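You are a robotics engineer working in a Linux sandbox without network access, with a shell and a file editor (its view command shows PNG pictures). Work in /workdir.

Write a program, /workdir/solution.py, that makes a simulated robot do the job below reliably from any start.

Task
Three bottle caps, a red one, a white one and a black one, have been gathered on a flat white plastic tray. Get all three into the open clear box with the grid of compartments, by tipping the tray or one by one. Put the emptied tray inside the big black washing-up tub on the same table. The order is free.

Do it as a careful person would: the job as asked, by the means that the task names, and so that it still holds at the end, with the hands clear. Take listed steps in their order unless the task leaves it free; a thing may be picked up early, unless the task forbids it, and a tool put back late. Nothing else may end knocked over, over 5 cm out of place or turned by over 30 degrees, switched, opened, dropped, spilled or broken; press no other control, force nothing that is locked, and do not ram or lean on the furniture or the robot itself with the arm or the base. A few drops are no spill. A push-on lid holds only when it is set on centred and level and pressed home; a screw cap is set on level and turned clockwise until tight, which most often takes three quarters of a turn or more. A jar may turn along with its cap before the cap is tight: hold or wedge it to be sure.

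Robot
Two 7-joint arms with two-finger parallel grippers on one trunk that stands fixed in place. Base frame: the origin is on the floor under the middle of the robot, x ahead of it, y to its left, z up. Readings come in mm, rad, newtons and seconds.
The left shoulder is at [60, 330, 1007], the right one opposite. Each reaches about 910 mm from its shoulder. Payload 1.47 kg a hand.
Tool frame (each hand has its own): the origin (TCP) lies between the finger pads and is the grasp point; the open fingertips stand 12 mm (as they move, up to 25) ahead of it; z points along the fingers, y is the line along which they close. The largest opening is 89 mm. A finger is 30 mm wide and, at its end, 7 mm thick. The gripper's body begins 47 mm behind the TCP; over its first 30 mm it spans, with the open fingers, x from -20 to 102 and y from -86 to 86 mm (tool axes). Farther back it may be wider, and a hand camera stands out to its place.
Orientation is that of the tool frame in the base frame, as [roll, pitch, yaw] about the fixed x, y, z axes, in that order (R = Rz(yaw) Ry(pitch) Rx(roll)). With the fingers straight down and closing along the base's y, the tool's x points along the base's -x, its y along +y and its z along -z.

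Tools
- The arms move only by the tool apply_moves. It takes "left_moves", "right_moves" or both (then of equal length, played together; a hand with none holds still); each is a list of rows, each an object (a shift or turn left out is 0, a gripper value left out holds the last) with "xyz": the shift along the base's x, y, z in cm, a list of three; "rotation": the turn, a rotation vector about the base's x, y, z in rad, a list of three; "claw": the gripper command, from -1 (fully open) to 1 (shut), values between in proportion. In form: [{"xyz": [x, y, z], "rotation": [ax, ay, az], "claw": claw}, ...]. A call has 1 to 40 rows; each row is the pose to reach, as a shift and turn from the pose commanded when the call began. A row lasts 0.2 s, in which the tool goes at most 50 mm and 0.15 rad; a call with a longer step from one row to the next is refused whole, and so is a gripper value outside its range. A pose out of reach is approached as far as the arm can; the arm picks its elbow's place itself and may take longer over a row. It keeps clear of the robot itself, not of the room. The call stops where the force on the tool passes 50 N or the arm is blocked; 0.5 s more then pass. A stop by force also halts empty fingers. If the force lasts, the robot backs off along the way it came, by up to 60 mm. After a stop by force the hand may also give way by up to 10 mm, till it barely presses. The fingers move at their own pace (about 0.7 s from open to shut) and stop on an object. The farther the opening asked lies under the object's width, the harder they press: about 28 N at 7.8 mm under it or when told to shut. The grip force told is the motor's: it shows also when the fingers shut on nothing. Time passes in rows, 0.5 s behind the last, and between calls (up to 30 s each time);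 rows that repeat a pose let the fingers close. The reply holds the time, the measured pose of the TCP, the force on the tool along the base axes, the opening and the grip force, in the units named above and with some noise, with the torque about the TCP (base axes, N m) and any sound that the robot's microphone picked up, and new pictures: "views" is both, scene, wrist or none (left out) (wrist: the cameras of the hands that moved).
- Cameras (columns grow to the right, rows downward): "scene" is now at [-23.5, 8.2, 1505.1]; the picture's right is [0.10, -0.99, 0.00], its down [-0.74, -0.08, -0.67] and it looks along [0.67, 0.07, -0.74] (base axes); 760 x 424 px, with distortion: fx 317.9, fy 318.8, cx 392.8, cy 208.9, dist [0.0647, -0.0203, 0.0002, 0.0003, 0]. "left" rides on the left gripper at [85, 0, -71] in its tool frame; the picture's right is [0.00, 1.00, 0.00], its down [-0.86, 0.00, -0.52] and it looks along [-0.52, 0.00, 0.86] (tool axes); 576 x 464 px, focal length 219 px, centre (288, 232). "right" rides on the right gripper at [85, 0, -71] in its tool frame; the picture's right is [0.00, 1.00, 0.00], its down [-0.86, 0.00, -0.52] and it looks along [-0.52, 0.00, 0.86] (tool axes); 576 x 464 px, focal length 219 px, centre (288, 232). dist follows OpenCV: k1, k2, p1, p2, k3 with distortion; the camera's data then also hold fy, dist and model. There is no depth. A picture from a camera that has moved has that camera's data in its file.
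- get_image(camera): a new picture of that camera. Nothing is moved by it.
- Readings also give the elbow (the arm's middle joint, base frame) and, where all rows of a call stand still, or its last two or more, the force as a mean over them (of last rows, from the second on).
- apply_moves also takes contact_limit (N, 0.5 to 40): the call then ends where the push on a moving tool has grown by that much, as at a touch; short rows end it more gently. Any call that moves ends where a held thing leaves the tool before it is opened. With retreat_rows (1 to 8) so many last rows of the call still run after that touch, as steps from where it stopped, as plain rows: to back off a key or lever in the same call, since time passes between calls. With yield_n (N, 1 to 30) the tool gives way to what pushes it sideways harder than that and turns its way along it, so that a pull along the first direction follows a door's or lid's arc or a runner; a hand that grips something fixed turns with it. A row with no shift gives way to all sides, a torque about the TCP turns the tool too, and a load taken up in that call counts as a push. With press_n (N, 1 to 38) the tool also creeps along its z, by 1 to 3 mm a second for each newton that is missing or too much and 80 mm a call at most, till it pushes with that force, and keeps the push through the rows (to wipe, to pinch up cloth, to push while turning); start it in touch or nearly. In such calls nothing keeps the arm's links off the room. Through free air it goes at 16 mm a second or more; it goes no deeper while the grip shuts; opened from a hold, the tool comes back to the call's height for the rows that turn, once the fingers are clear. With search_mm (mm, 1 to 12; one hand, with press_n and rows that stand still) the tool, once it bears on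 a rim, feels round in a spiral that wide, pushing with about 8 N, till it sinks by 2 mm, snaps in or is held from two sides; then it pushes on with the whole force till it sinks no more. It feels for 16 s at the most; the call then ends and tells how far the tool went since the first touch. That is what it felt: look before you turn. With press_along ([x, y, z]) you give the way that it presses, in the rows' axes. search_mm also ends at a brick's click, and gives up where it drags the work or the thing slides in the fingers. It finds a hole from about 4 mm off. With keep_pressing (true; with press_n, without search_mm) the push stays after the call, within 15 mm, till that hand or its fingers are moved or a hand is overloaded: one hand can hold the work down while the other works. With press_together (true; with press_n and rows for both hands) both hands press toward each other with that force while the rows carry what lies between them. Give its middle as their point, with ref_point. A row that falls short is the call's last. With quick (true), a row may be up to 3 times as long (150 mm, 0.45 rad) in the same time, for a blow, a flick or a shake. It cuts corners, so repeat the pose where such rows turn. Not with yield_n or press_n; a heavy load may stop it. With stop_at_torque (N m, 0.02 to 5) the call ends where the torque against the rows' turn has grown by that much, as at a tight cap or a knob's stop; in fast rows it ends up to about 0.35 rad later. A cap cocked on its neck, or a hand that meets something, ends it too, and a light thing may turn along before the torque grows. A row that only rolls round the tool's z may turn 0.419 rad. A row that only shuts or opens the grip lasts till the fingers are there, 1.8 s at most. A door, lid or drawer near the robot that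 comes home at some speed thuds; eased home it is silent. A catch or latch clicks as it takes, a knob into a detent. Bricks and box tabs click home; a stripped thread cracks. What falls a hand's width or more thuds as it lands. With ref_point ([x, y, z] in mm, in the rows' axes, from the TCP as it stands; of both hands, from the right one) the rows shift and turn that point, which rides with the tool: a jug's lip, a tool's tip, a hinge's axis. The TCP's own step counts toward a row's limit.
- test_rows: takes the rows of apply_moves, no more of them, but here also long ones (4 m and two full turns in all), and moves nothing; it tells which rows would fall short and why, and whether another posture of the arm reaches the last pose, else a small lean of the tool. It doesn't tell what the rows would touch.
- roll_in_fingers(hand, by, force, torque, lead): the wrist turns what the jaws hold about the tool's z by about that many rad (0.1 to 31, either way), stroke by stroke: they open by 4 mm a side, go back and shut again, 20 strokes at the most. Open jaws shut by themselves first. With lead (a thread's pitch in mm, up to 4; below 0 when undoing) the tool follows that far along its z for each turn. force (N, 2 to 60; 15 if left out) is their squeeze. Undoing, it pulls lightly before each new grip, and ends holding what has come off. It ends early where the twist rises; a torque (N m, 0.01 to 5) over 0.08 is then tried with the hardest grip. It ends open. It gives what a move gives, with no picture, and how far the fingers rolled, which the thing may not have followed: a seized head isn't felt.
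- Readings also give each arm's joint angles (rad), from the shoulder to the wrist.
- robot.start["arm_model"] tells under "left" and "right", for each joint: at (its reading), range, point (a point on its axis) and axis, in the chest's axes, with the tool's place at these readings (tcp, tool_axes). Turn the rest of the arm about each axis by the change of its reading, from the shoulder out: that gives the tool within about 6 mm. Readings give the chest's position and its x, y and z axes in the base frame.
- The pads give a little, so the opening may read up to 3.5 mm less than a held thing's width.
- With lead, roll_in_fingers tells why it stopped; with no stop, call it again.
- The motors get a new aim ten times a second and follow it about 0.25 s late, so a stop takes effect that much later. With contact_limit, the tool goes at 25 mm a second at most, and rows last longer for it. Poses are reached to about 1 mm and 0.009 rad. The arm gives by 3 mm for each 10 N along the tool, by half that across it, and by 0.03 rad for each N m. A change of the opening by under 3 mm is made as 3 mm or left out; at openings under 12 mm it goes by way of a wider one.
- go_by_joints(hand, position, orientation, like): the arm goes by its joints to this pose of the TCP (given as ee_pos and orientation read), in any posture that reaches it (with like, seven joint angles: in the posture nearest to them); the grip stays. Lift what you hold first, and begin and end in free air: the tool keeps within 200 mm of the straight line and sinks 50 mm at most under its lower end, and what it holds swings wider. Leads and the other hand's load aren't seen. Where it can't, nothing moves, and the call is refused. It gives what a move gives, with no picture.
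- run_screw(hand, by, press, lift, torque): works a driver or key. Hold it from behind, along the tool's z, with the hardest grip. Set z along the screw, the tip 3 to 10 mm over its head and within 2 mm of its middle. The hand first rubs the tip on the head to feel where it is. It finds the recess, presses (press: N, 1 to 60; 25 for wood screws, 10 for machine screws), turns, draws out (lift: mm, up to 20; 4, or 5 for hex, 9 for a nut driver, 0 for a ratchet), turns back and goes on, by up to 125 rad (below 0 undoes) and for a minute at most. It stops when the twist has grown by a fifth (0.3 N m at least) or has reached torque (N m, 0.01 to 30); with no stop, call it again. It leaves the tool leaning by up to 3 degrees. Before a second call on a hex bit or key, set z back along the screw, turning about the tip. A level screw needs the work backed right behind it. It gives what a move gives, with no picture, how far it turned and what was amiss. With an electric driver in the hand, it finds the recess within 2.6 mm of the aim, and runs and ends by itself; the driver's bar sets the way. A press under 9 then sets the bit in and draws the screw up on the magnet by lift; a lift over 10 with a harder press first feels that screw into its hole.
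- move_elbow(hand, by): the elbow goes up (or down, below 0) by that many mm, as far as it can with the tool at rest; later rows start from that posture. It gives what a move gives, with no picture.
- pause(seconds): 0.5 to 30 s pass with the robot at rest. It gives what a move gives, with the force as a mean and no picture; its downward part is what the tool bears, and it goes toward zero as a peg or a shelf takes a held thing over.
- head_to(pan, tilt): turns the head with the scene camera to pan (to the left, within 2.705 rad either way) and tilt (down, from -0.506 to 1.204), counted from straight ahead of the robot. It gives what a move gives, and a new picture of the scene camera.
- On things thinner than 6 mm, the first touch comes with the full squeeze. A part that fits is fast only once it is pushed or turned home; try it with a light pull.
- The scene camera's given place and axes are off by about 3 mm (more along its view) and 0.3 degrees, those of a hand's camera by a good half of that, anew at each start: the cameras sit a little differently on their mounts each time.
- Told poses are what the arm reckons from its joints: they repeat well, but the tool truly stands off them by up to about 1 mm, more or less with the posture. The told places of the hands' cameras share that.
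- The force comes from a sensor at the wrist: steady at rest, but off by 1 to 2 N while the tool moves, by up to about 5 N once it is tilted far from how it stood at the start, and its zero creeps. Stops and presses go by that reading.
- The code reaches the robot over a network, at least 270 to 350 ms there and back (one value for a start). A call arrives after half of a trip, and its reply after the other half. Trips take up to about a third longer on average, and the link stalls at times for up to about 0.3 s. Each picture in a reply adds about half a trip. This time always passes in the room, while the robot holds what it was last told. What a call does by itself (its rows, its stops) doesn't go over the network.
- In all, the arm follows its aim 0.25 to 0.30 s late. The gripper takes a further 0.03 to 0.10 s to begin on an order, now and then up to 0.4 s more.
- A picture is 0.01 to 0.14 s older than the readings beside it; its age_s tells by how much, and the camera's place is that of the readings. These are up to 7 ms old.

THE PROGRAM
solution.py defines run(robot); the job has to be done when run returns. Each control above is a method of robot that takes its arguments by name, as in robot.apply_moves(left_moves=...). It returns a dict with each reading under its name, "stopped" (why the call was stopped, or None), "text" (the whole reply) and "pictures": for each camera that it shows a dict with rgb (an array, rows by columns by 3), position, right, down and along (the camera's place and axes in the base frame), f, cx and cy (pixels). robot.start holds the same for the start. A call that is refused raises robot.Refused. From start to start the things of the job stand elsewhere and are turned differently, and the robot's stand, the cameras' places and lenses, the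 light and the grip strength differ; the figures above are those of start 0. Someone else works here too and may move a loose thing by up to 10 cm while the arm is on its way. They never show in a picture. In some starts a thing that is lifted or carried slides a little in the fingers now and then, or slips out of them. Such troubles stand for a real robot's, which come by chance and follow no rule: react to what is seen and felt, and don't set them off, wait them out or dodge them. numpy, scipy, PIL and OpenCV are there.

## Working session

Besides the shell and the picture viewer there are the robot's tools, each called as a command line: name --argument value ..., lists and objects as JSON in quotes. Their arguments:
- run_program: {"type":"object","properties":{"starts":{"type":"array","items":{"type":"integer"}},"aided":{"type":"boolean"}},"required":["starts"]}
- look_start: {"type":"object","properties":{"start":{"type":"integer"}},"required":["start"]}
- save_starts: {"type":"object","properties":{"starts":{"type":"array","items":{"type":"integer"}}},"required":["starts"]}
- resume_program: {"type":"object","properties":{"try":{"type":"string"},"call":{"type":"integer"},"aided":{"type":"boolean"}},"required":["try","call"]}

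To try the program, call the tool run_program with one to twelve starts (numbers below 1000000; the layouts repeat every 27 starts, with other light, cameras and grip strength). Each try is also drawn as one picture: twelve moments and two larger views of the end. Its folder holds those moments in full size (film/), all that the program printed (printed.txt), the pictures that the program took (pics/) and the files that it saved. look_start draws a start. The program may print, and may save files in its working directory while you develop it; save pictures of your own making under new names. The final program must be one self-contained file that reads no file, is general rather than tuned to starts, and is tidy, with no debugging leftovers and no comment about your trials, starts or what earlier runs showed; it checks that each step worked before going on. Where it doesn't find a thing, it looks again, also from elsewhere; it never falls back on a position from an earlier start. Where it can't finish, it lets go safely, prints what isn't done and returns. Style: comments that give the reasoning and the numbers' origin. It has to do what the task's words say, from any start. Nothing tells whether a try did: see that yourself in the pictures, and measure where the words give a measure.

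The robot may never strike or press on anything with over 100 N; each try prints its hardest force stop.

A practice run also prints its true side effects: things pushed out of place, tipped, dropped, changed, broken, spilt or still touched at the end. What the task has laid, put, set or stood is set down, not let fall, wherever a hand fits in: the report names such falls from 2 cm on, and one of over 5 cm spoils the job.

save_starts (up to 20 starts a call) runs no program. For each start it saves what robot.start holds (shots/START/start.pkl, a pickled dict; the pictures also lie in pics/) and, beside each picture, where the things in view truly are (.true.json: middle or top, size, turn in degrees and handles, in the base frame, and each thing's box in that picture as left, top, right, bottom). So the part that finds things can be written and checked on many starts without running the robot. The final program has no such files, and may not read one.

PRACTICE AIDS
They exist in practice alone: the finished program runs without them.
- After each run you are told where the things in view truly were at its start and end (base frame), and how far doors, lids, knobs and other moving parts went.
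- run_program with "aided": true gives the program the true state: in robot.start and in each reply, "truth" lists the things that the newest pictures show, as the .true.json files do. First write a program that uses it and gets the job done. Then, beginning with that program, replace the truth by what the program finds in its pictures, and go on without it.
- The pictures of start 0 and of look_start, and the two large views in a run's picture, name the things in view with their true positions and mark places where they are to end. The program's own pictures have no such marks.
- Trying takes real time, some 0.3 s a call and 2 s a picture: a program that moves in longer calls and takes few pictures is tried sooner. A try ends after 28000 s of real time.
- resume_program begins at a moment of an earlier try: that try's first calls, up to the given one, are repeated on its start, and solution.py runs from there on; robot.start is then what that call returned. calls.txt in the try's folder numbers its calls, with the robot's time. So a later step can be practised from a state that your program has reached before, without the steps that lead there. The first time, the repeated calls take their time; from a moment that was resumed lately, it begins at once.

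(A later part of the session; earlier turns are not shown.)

run_program --starts '[193,194,195,196,197,198,199,214,215,216,217,218]'

```text
start 193: the program ran to its end; ended at 258 s after 130 calls; force stops 0; side effects: none; picture: runs/035_start193/film.png
truly, at the start (base frame, mm): bottle lid middle [593.0, -149.0, 902.0], turned 2.0 degrees; screw box middle [652.0, 37.0, 899.0], turned 120.0 degrees; small lid middle [664.0, -292.0, 900.0], turned 103.0 degrees; bottle cap middle [650.0, -220.0, 902.0], turned -90.0 degrees; box lid middle [610.0, -220.0, 886.0], turned -90.0 degrees; screw box latch middle [572.0, -9.0, 1085.0], turned to 62.0 degrees (shut 0.0, open 100.0); screw box lid middle [574.0, -8.0, 991.0], turned to 96.0 degrees (shut 0.0, open 100.0); washing-up tub middle [658.0, 387.0, 947.0], turned -91.0 degrees
truly, at the end (base frame, mm): bottle lid middle [637.0, 119.0, 896.0], turned 16.0 degrees; screw box middle [655.0, 34.0, 899.0], turned 120.0 degrees; small lid middle [719.0, -11.0, 892.0], turned 147.0 degrees; bottle cap middle [681.0, 43.0, 899.0], turned -114.0 degrees; box lid middle [654.0, 418.0, 890.0], turned 0.0 degrees; wash tub top [658.0, 388.0, 884.0], turned -91.0 degrees
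truly, parts that move: screw box latch turns from 0 (shut) to 100 (open) degrees: 62 at the start, 62 to 62 on the way, 62 at the end; screw box lid turns from 0 (shut) to 100 (open) degrees: 96 at the start, 96 to 96.1 on the way, 96.1 at the end; left stove knob turns from 0 (shut) to 160 (open) degrees: 0 at the start, 0 to 0 on the way, 0 at the end; igniter button slides from 0 (shut) to 5 (open) mm: -0 at the start, -0 to -0 on the way, -0 at the end; right stove knob turns from 0 (shut) to 160 (open) degrees: 0 at the start, 0 to 0 on the way, 0 at the end; left wind shield turns from 0 (shut) to 100 (open) degrees: 92 at the start, 92 to 92 on the way, 92 at the end
Done: the caps are in the box, the tray is in the tub.

start 194: the program ran to its end; ended at 248 s after 108 calls; force stops 0; side effects: none; picture: runs/035_start194/film.png
truly, at the start (base frame, mm): bottle lid middle [588.0, -200.0, 902.0], turned -9.0 degrees; screw box middle [542.0, 19.0, 899.0], turned 26.0 degrees; small lid middle [539.0, -330.0, 900.0], turned 147.0 degrees; bottle cap middle [600.0, -270.0, 902.0], turned -90.0 degrees; box lid middle [560.0, -270.0, 886.0], turned -90.0 degrees; wash tub top [608.0, 337.0, 884.0], turned -91.0 degrees; screw box latch middle [501.0, 101.0, 1085.0], turned to 62.0 degrees (shut 0.0, open 100.0); screw box lid middle [502.0, 100.0, 991.0], turned to 96.0 degrees (shut 0.0, open 100.0); wood screw middle [487.0, -40.0, 887.0], turned 96.0 degrees; wood screw middle [500.0, -49.0, 887.0], turned 137.0 degrees; wood screw middle [499.0, -65.0, 887.0], turned 93.0 degrees; wood screw middle [554.0, -7.0, 887.0], turned 97.0 degrees; wood screw middle [563.0, -19.0, 887.0], turned 131.0 degrees; wood screw middle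 [567.0, -31.0, 887.0], turned 92.0 degrees; washing-up tub middle [608.0, 337.0, 947.0], turned -91.0 degrees
truly, at the end (base frame, mm): bottle lid middle [570.0, -10.0, 898.0], turned 11.0 degrees; screw box middle [542.0, 19.0, 899.0], turned 26.0 degrees; small lid middle [628.0, 27.0, 895.0], turned 144.0 degrees; bottle cap middle [587.0, 91.0, 900.0], turned -116.0 degrees; box lid middle [606.0, 370.0, 890.0], turned 0.0 degrees; wash tub top [610.0, 339.0, 884.0], turned -91.0 degrees; small jar middle [599.0, 613.0, 936.0], turned -80.0 degrees; jar spatula middle [573.0, 587.0, 898.0], turned -66.0 degrees
truly, parts that move: screw box latch turns from 0 (shut) to 100 (open) degrees: 62 at the start, 62 to 62 on the way, 62 at the end; screw box lid turns from 0 (shut) to 100 (open) degrees: 96 at the start, 96 to 96 on the way, 96 at the end; left stove knob turns from 0 (shut) to 160 (open) degrees: 0 at the start, 0 to 0 on the way, 0 at the end; right stove knob turns from 0 (shut) to 160 (open) degrees: 0 at the start, 0 to 0 on the way, 0 at the end
Done: the caps are in the box, the tray is in the tub.

start 195: the program ran to its end; ended at 292 s after 120 calls; force stops 0; side effects: none; picture: runs/035_start195/film.png
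truly, at the start (base frame, mm): bottle lid middle [599.0, -267.0, 902.0], turned 53.0 degrees; screw box middle [665.0, -10.0, 899.0], turned -1.0 degrees; small lid middle [613.0, -340.0, 900.0], turned -99.0 degrees; bottle cap middle [700.0, -320.0, 902.0], turned -90.0 degrees; box lid middle [660.0, -320.0, 886.0], turned -90.0 degrees; screw box latch middle [667.0, 82.0, 1085.0], turned to 62.0 degrees (shut 0.0, open 100.0); screw box lid middle [667.0, 80.0, 991.0], turned to 96.0 degrees (shut 0.0, open 100.0)
truly, at the end (base frame, mm): bottle lid middle [729.0, -47.0, 897.0], turned -74.0 degrees; screw box middle [665.0, -10.0, 899.0], turned -1.0 degrees; small lid middle [676.0, -36.0, 895.0], turned -121.0 degrees; bottle cap middle [657.0, 21.0, 896.0], turned -141.0 degrees; box lid middle [707.0, 320.0, 890.0], turned 2.0 degrees; wash tub top [707.0, 288.0, 884.0], turned -91.0 degrees
truly, parts that move: screw box latch turns from 0 (shut) to 100 (open) degrees: 62 at the start, 62 to 62 on the way, 62 at the end; screw box lid turns from 0 (shut) to 100 (open) degrees: 96 at the start, 96 to 96 on the way, 96 at the end; left stove knob turns from 0 (shut) to 160 (open) degrees: 0 at the start, 0 to 0 on the way, 0 at the end; igniter button slides from 0 (shut) to 5 (open) mm: -0 at the start, -0 to -0 on the way, -0 at the end; right stove knob turns from 0 (shut) to 160 (open) degrees: 0 at the start, 0 to 0 on the way, 0 at the end
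the white cap is not where it was
Done: the caps are in the box, the tray is in the tub.

start 196: the program ran to its end; ended at 251 s after 122 calls; force stops 0; side effects: none; picture: runs/035_start196/film.png
truly, at the start (base frame, mm): bottle lid middle [728.0, -214.0, 902.0], turned 2.0 degrees; screw box middle [787.0, -13.0, 899.0], turned -149.0 degrees; small lid middle [740.0, -336.0, 900.0], turned -169.0 degrees; bottle cap middle [700.0, -270.0, 902.0], turned -90.0 degrees; box lid middle [660.0, -270.0, 886.0], turned -90.0 degrees; wash tub top [708.0, 337.0, 884.0], turned -91.0 degrees; screw box latch middle [834.0, -92.0, 1085.0], turned to 62.0 degrees (shut 0.0, open 100.0); washing-up tub middle [708.0, 337.0, 947.0], turned -91.0 degrees; screw box lid middle [833.0, -91.0, 991.0], turned to 96.0 degrees (shut 0.0, open 100.0)
truly, at the end (base frame, mm): bottle lid middle [767.0, 4.0, 897.0], turned -19.0 degrees; screw box middle [787.0, -13.0, 899.0], turned -149.0 degrees; small lid middle [703.0, -29.0, 895.0], turned -177.0 degrees; bottle cap middle [746.0, -102.0, 900.0], turned 180.0 degrees; box lid middle [705.0, 368.0, 890.0], turned 1.0 degrees; wash tub top [708.0, 337.0, 884.0], turned -91.0 degrees
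truly, parts that move: screw box latch turns from 0 (shut) to 100 (open) degrees: 62 at the start, 62 to 62 on the way, 62 at the end; screw box lid turns from 0 (shut) to 100 (open) degrees: 96 at the start, 96 to 96 on the way, 96 at the end; left stove knob turns from 0 (shut) to 160 (open) degrees: 0 at the start, 0 to 0 on the way, 0 at the end; igniter button slides from 0 (shut) to 5 (open) mm: -0 at the start, -0 to -0 on the way, -0 at the end; right stove knob turns from 0 (shut) to 160 (open) degrees: 0 at the start, 0 to 0 on the way, 0 at the end
Done: the caps are in the box, the tray is in the tub.

start 197: the program ran to its end; ended at 227 s after 109 calls; force stops 0; side effects: none; picture: runs/035_start197/film.png
truly, at the start (base frame, mm): bottle lid middle [537.0, -268.0, 902.0], turned -179.0 degrees; screw box middle [684.0, -90.0, 899.0], turned -6.0 degrees; small lid middle [662.0, -374.0, 900.0], turned 173.0 degrees; bottle cap middle [650.0, -320.0, 902.0], turned -90.0 degrees; box lid middle [610.0, -320.0, 886.0], turned -90.0 degrees; screw box latch middle [694.0, 1.0, 1085.0], turned to 62.0 degrees (shut 0.0, open 100.0); screw box lid middle [694.0, -1.0, 991.0], turned to 96.0 degrees (shut 0.0, open 100.0)
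truly, at the end (base frame, mm): bottle lid middle [610.0, -114.0, 896.0], turned 166.0 degrees; screw box middle [684.0, -90.0, 899.0], turned -6.0 degrees; small lid middle [683.0, -126.0, 894.0], turned -143.0 degrees; bottle cap middle [747.0, -124.0, 897.0], turned -99.0 degrees; box lid middle [658.0, 321.0, 890.0], turned 2.0 degrees; wash tub top [658.0, 288.0, 884.0], turned -91.0 degrees
truly, parts that move: screw box latch turns from 0 (shut) to 100 (open) degrees: 62 at the start, 62 to 62 on the way, 62 at the end; screw box lid turns from 0 (shut) to 100 (open) degrees: 96 at the start, 96 to 96 on the way, 96 at the end; left stove knob turns from 0 (shut) to 160 (open) degrees: 0 at the start, 0 to 0 on the way, 0 at the end; igniter button slides from 0 (shut) to 5 (open) mm: -0 at the start, -0 to -0 on the way, -0 at the end; right stove knob turns from 0 (shut) to 160 (open) degrees: 0 at the start, 0 to 0 on the way, 0 at the end; left wind shield turns from 0 (shut) to 100 (open) degrees: 92 at the start, 92 to 92 on the way, 92 at the end
Done: the caps are in the box, the tray is in the tub.

start 198: the program ran to its end; ended at 243 s after 117 calls; force stops 0; side effects: none; picture: runs/035_start198/film.png
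truly, at the start (base frame, mm): bottle lid middle [527.0, -202.0, 902.0], turned 170.0 degrees; screw box middle [601.0, -27.0, 899.0], turned 35.0 degrees; small lid middle [625.0, -203.0, 900.0], turned -53.0 degrees; bottle cap middle [600.0, -270.0, 902.0], turned -90.0 degrees; box lid middle [560.0, -270.0, 886.0], turned -90.0 degrees; wash tub top [608.0, 337.0, 884.0], turned -91.0 degrees; screw box latch middle [548.0, 48.0, 1085.0], turned to 62.0 degrees (shut 0.0, open 100.0); screw box lid middle [549.0, 47.0, 991.0], turned to 96.0 degrees (shut 0.0, open 100.0)
truly, at the end (base frame, mm): bottle lid middle [560.0, -94.0, 896.0], turned -167.0 degrees; screw box middle [601.0, -27.0, 899.0], turned 35.0 degrees; small lid middle [616.0, -44.0, 896.0], turned 31.0 degrees; bottle cap middle [673.0, -6.0, 897.0], turned -38.0 degrees; box lid middle [604.0, 367.0, 890.0], turned 0.0 degrees; wash tub top [608.0, 337.0, 884.0], turned -91.0 degrees; small jar middle [599.0, 613.0, 936.0], turned -80.0 degrees; jar spatula middle [573.0, 587.0, 898.0], turned -66.0 degrees
truly, parts that move: screw box latch turns from 0 (shut) to 100 (open) degrees: 62 at the start, 62 to 62 on the way, 62 at the end; screw box lid turns from 0 (shut) to 100 (open) degrees: 96 at the start, 96 to 96 on the way, 96 at the end; left stove knob turns from 0 (shut) to 160 (open) degrees: 0 at the start, 0 to 0 on the way, 0 at the end; igniter button slides from 0 (shut) to 5 (open) mm: -0 at the start, -0 to -0 on the way, -0 at the end; right stove knob turns from 0 (shut) to 160 (open) degrees: 0 at the start, 0 to 0 on the way, 0 at the end; left wind shield turns from 0 (shut) to 100 (open) degrees: 92 at the start, 92 to 92 on the way, 92 at the end
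the white cap is not where it was
Done: the caps are in the box, the tray is in the tub.

start 199: the program ran to its end; ended at 226 s after 111 calls; force stops 0; side effects: none; picture: runs/035_start199/film.png
truly, at the start (base frame, mm): bottle lid middle [744.0, -309.0, 902.0], turned 106.0 degrees; screw box middle [754.0, -130.0, 899.0], turned -59.0 degrees; small lid middle [587.0, -374.0, 900.0], turned 52.0 degrees; bottle cap middle [700.0, -370.0, 902.0], turned -90.0 degrees; box lid middle [660.0, -370.0, 886.0], turned -90.0 degrees
truly, at the end (base frame, mm): bottle lid middle [723.0, -147.0, 895.0], turned 20.0 degrees; screw box middle [753.0, -131.0, 899.0], turned -58.0 degrees; small lid middle [687.0, -92.0, 893.0], turned -5.0 degrees; bottle cap middle [767.0, -202.0, 897.0], turned -62.0 degrees; box lid middle [706.0, 268.0, 890.0], turned 1.0 degrees; wash tub top [708.0, 237.0, 884.0], turned -91.0 degrees
truly, parts that move: screw box latch turns from 0 (shut) to 100 (open) degrees: 62 at the start, 62 to 62 on the way, 62 at the end; screw box lid turns from 0 (shut) to 100 (open) degrees: 96 at the start, 96 to 96.1 on the way, 96.1 at the end; left stove knob turns from 0 (shut) to 160 (open) degrees: 0 at the start, 0 to 0 on the way, 0 at the end; right stove knob turns from 0 (shut) to 160 (open) degrees: 0 at the start, 0 to 0 on the way, 0 at the end; left wind shield turns from 0 (shut) to 100 (open) degrees: 92 at the start, 92 to 92 on the way, 92 at the end
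no way to bring the red cap into the box
Done: the caps are in the box, the tray is in the tub.

start 214: the program ran to its end; ended at 223 s after 114 calls; force stops 0; side effects: none; picture: runs/035_start214/film.png
truly, at the start (base frame, mm): bottle lid middle [601.0, -259.0, 902.0], turned 83.0 degrees; screw box middle [775.0, -34.0, 899.0], turned -102.0 degrees; small lid middle [738.0, -388.0, 900.0], turned 90.0 degrees; bottle cap middle [700.0, -320.0, 902.0], turned -90.0 degrees; box lid middle [660.0, -320.0, 886.0], turned -90.0 degrees; washing-up tub middle [708.0, 287.0, 947.0], turned -91.0 degrees
truly, at the end (base frame, mm): bottle lid middle [737.0, -29.0, 895.0], turned 81.0 degrees; screw box middle [775.0, -34.0, 899.0], turned -102.0 degrees; small lid middle [728.0, -96.0, 894.0], turned 114.0 degrees; bottle cap middle [759.0, 40.0, 898.0], turned -58.0 degrees; box lid middle [708.0, 322.0, 890.0], turned 3.0 degrees; wash tub top [707.0, 288.0, 884.0], turned -91.0 degrees
truly, parts that move: screw box latch turns from 0 (shut) to 100 (open) degrees: 62 at the start, 62 to 62 on the way, 62 at the end; screw box lid turns from 0 (shut) to 100 (open) degrees: 96 at the start, 96 to 96 on the way, 96 at the end; left stove knob turns from 0 (shut) to 160 (open) degrees: 0 at the start, 0 to 0 on the way, 0 at the end; igniter button slides from 0 (shut) to 5 (open) mm: -0 at the start, -0 to -0 on the way, -0 at the end; right stove knob turns from 0 (shut) to 160 (open) degrees: 0 at the start, 0 to 0 on the way, 0 at the end
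the black cap is not seen in its compartment
Done: the caps are in the box, the tray is in the tub.

start 215: the program ran to its end; ended at 281 s after 136 calls; force stops 0; side effects: none; picture: runs/035_start215/film.png
truly, at the start (base frame, mm): bottle lid middle [588.0, -294.0, 902.0], turned -142.0 degrees; screw box middle [740.0, -72.0, 899.0], turned 156.0 degrees; small lid middle [597.0, -376.0, 900.0], turned -53.0 degrees; bottle cap middle [700.0, -320.0, 902.0], turned -90.0 degrees; box lid middle [660.0, -320.0, 886.0], turned -90.0 degrees; screw box latch middle [703.0, -156.0, 1085.0], turned to 62.0 degrees (shut 0.0, open 100.0); screw box lid middle [703.0, -155.0, 991.0], turned to 96.0 degrees (shut 0.0, open 100.0); washing-up tub middle [708.0, 287.0, 947.0], turned -91.0 degrees
truly, at the end (base frame, mm): bottle lid middle [750.0, -37.0, 897.0], turned -142.0 degrees; screw box middle [739.0, -71.0, 899.0], turned 156.0 degrees; small lid middle [682.0, -11.0, 895.0], turned -22.0 degrees; bottle cap middle [797.0, -75.0, 898.0], turned -91.0 degrees; box lid middle [704.0, 326.0, 890.0], turned 3.0 degrees; wash tub top [704.0, 292.0, 884.0], turned -91.0 degrees
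truly, parts that move: screw box latch turns from 0 (shut) to 100 (open) degrees: 62 at the start, 62 to 62 on the way, 62 at the end; screw box lid turns from 0 (shut) to 100 (open) degrees: 96 at the start, 96 to 96 on the way, 96 at the end; left stove knob turns from 0 (shut) to 160 (open) degrees: 0 at the start, 0 to 0 on the way, 0 at the end; igniter button slides from 0 (shut) to 5 (open) mm: -0 at the start, -0 to -0 on the way, -0 at the end; right stove knob turns from 0 (shut) to 160 (open) degrees: 0 at the start, 0 to 0 on the way, 0 at the end; left wind shield turns from 0 (shut) to 100 (open) degrees: 92 at the start, 92 to 92 on the way, 92 at the end
the white cap is not where it was
Done: the caps are in the box, the tray is in the tub.

start 216: the program ran to its end; ended at 217 s after 105 calls; force stops 0; side effects: none; picture: runs/035_start216/film.png
truly, at the start (base frame, mm): bottle lid middle [547.0, -302.0, 902.0], turned 88.0 degrees; screw box middle [740.0, -40.0, 899.0], turned 6.0 degrees; small lid middle [659.0, -204.0, 900.0], turned 162.0 degrees; bottle cap middle [650.0, -270.0, 902.0], turned -90.0 degrees; box lid middle [610.0, -270.0, 886.0], turned -90.0 degrees; screw box latch middle [731.0, 51.0, 1085.0], turned to 62.0 degrees (shut 0.0, open 100.0); screw box lid middle [731.0, 50.0, 991.0], turned to 96.0 degrees (shut 0.0, open 100.0)
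truly, at the end (base frame, mm): bottle lid middle [742.0, -72.0, 897.0], turned 103.0 degrees; screw box middle [740.0, -40.0, 899.0], turned 6.0 degrees; small lid middle [672.0, -78.0, 893.0], turned 134.0 degrees; bottle cap middle [667.0, -10.0, 894.0], turned -137.0 degrees; box lid middle [657.0, 371.0, 890.0], turned 0.0 degrees; wash tub top [661.0, 341.0, 884.0], turned -91.0 degrees
truly, parts that move: screw box latch turns from 0 (shut) to 100 (open) degrees: 62 at the start, 62 to 62 on the way, 62 at the end; screw box lid turns from 0 (shut) to 100 (open) degrees: 96 at the start, 96 to 96 on the way, 96 at the end; left stove knob turns from 0 (shut) to 160 (open) degrees: 0 at the start, 0 to 0 on the way, 0 at the end; igniter button slides from 0 (shut) to 5 (open) mm: -0 at the start, -0 to -0 on the way, -0 at the end; left wind shield turns from 0 (shut) to 100 (open) degrees: 92 at the start, 92 to 92 on the way, 92 at the end; right stove knob turns from 0 (shut) to 160 (open) degrees: 0 at the start, 0 to 0 on the way, 0 at the end
Done: the caps are in the box, the tray is in the tub.

start 217: the program ran to its end; ended at 222 s after 109 calls; force stops 0; side effects: none; picture: runs/035_start217/film.png
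truly, at the start (base frame, mm): bottle lid middle [556.0, -192.0, 902.0], turned -88.0 degrees; screw box middle [620.0, 44.0, 899.0], turned 51.0 degrees; small lid middle [540.0, -283.0, 900.0], turned 91.0 degrees; bottle cap middle [650.0, -220.0, 902.0], turned -90.0 degrees; box lid middle [610.0, -220.0, 886.0], turned -90.0 degrees; screw box latch middle [549.0, 102.0, 1085.0], turned to 62.0 degrees (shut 0.0, open 100.0); screw box lid middle [550.0, 101.0, 991.0], turned to 96.0 degrees (shut 0.0, open 100.0)
truly, at the end (base frame, mm): bottle lid middle [648.0, 32.0, 897.0], turned -60.0 degrees; screw box middle [620.0, 44.0, 899.0], turned 51.0 degrees; small lid middle [599.0, -31.0, 893.0], turned 139.0 degrees; bottle cap middle [686.0, 104.0, 900.0], turned 49.0 degrees; box lid middle [657.0, 419.0, 890.0], turned 0.0 degrees; wash tub top [661.0, 389.0, 884.0], turned -91.0 degrees
truly, parts that move: screw box latch turns from 0 (shut) to 100 (open) degrees: 62 at the start, 62 to 62 on the way, 62 at the end; screw box lid turns from 0 (shut) to 100 (open) degrees: 96 at the start, 96 to 96 on the way, 96 at the end; left stove knob turns from 0 (shut) to 160 (open) degrees: 0 at the start, 0 to 0 on the way, 0 at the end; igniter button slides from 0 (shut) to 5 (open) mm: -0 at the start, -0 to -0 on the way, -0 at the end; right stove knob turns from 0 (shut) to 160 (open) degrees: 0 at the start, 0 to 0 on the way, 0 at the end
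Done: the caps are in the box, the tray is in the tub.

start 218: the program ran to its end; ended at 232 s after 109 calls; force stops 0; side effects: none; picture: runs/035_start218/film.png
truly, at the start (base frame, mm): bottle lid middle [543.0, -222.0, 902.0], turned -81.0 degrees; screw box middle [655.0, -4.0, 899.0], turned -89.0 degrees; small lid middle [593.0, -345.0, 900.0], turned 88.0 degrees; bottle cap middle [650.0, -270.0, 902.0], turned -90.0 degrees; box lid middle [610.0, -270.0, 886.0], turned -90.0 degrees; screw box latch middle [747.0, -2.0, 1085.0], turned to 62.0 degrees (shut 0.0, open 100.0); wood screw middle [644.0, -69.0, 887.0], turned 28.0 degrees; screw box lid middle [745.0, -2.0, 991.0], turned to 96.0 degrees (shut 0.0, open 100.0)
truly, at the end (base frame, mm): bottle lid middle [618.0, -69.0, 897.0], turned -7.0 degrees; screw box middle [655.0, -4.0, 899.0], turned -89.0 degrees; small lid middle [618.0, -5.0, 894.0], turned 163.0 degrees; bottle cap middle [628.0, 58.0, 896.0], turned -68.0 degrees; box lid middle [655.0, 368.0, 890.0], turned 0.0 degrees; wash tub top [659.0, 338.0, 884.0], turned -91.0 degrees
truly, parts that move: screw box latch turns from 0 (shut) to 100 (open) degrees: 62 at the start, 62 to 62 on the way, 62 at the end; screw box lid turns from 0 (shut) to 100 (open) degrees: 96 at the start, 96 to 96 on the way, 96 at the end; left stove knob turns from 0 (shut) to 160 (open) degrees: 0 at the start, 0 to 0 on the way, 0 at the end; igniter button slides from 0 (shut) to 5 (open) mm: -0 at the start, -0 to -0 on the way, -0 at the end; right stove knob turns from 0 (shut) to 160 (open) degrees: 0 at the start, 0 to 0 on the way, 0 at the end
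Done: the caps are in the box, the tray is in the tub.
```

```bash
cd /workdir && cat > /tmp/chk.py <<'E'
import numpy as np
D={
193:((655,34,120),[(637,119,896),(719,-11,892),(681,43,899)],(654,418,890),(658,388)),
194:((542,19,26),[(570,-10,898),(628,27,895),(587,91,900)],(606,370,890),(610,339)),
195:((665,-10,-1),[(729,-47,897),(676,-36,895),(657,21,896)],(707,320,890),(707,288)),
196:((787,-13,-149),[(767,4,897),(703,-29,895),(746,-102,900)],(705,368,890),(708,337)),
197:((684,-90,-6),[(610,-114,896),(683,-126,894),(747,-124,897)],(658,321,890),(658,288)),
198:((601,-27,35),[(560,-94,896),(616,-44,896),(673,-6,897)],(604,367,890),(608,337)),
199:((753,-131,-58),[(723,-147,895),(687,-92,893),(767,-202,897)],(706,268,890),(708,237)),
214:((775,-34,-102),[(737,-29,895),(728,-96,894),(759,40,898)],(708,322,890),(707,288)),
215:((739,-71,156),[(750,-37,897),(682,-11,895),(797,-75,898)],(704,326,890),(704,292)),
216:((740,-40,6),[(742,-72,897),(672,-78,893),(667,-10,894)],(657,371,890),(661,341)),
217:((620,44,51),[(648,32,897),(599,-31,893),(686,104,900)],(657,419,890),(661,389)),
218:((655,-4,-89),[(618,-69,897),(618,-5,894),(628,58,896)],(655,368,890),(659,338)),
}
for s,(b,caps,t,tub) in D.items():
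    a=np.radians(b[2]);R=np.array([[np.cos(a),np.sin(a)],[-np.sin(a),np.cos(a)]])
    out=[]
    ok=True
    for c in caps:
        u,v=R@(np.array(c[:2])-b[:2]);out.append(f"({u:5.0f},{v:4.0f},{c[2]})");ok&=abs(u)<107 and abs(v)<72 and c[2]<912
    print(s,ok,*out,'tray-tub',np.array(t[:2])-tub,t[2])
E
python3 /tmp/chk.py; for s in 195 198 199 214 215; do echo == $s; cat runs/035_start$s/printed.txt | head; done
```

```text
193 True (   83, -27,896) (  -71, -33,892) (   -5, -27,899) tray-tub [-4 30] 890
194 True (   12, -38,898) (   81, -31,895) (   72,  45,900) tray-tub [-4 31] 890
195 True (   65, -36,897) (   11, -26,895) (   -9,  31,896) tray-tub [ 0 32] 890
196 True (    8, -25,897) (   80, -30,895) (   81,  55,900) tray-tub [-3 31] 890
197 True (  -71, -32,896) (    3, -36,894) (   66, -27,897) tray-tub [ 0 33] 890
198 True (  -72, -31,896) (    3, -23,896) (   71, -24,897) tray-tub [-4 30] 890
199 True (   -2, -34,895) (  -68, -35,893) (   68, -26,897) tray-tub [-2 31] 890
214 True (    3, -38,895) (   70, -33,894) (  -69, -31,898) tray-tub [ 1 34] 890
215 True (    4, -36,897) (   76, -32,895) (  -55, -20,898) tray-tub [ 0 34] 890
216 True (   -1, -32,897) (  -72, -31,893) (  -69,  37,894) tray-tub [-4 30] 890
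217 True (    8, -29,897) (  -72, -31,893) (   88, -14,900) tray-tub [-4 30] 890
218 True (   64, -38,897) (    0, -37,894) (  -62, -26,896) tray-tub [-4 30] 890
== 195
the white cap is not where it was
Done: the caps are in the box, the tray is in the tub.
== 198
the white cap is not where it was
Done: the caps are in the box, the tray is in the tub.
== 199
no way to bring the red cap into the box
Done: the caps are in the box, the tray is in the tub.
== 214
the black cap is not seen in its compartment
Done: the caps are in the box, the tray is in the tub.
== 215
the white cap is not where it was
Done: the caps are in the box, the tray is in the tub.
```

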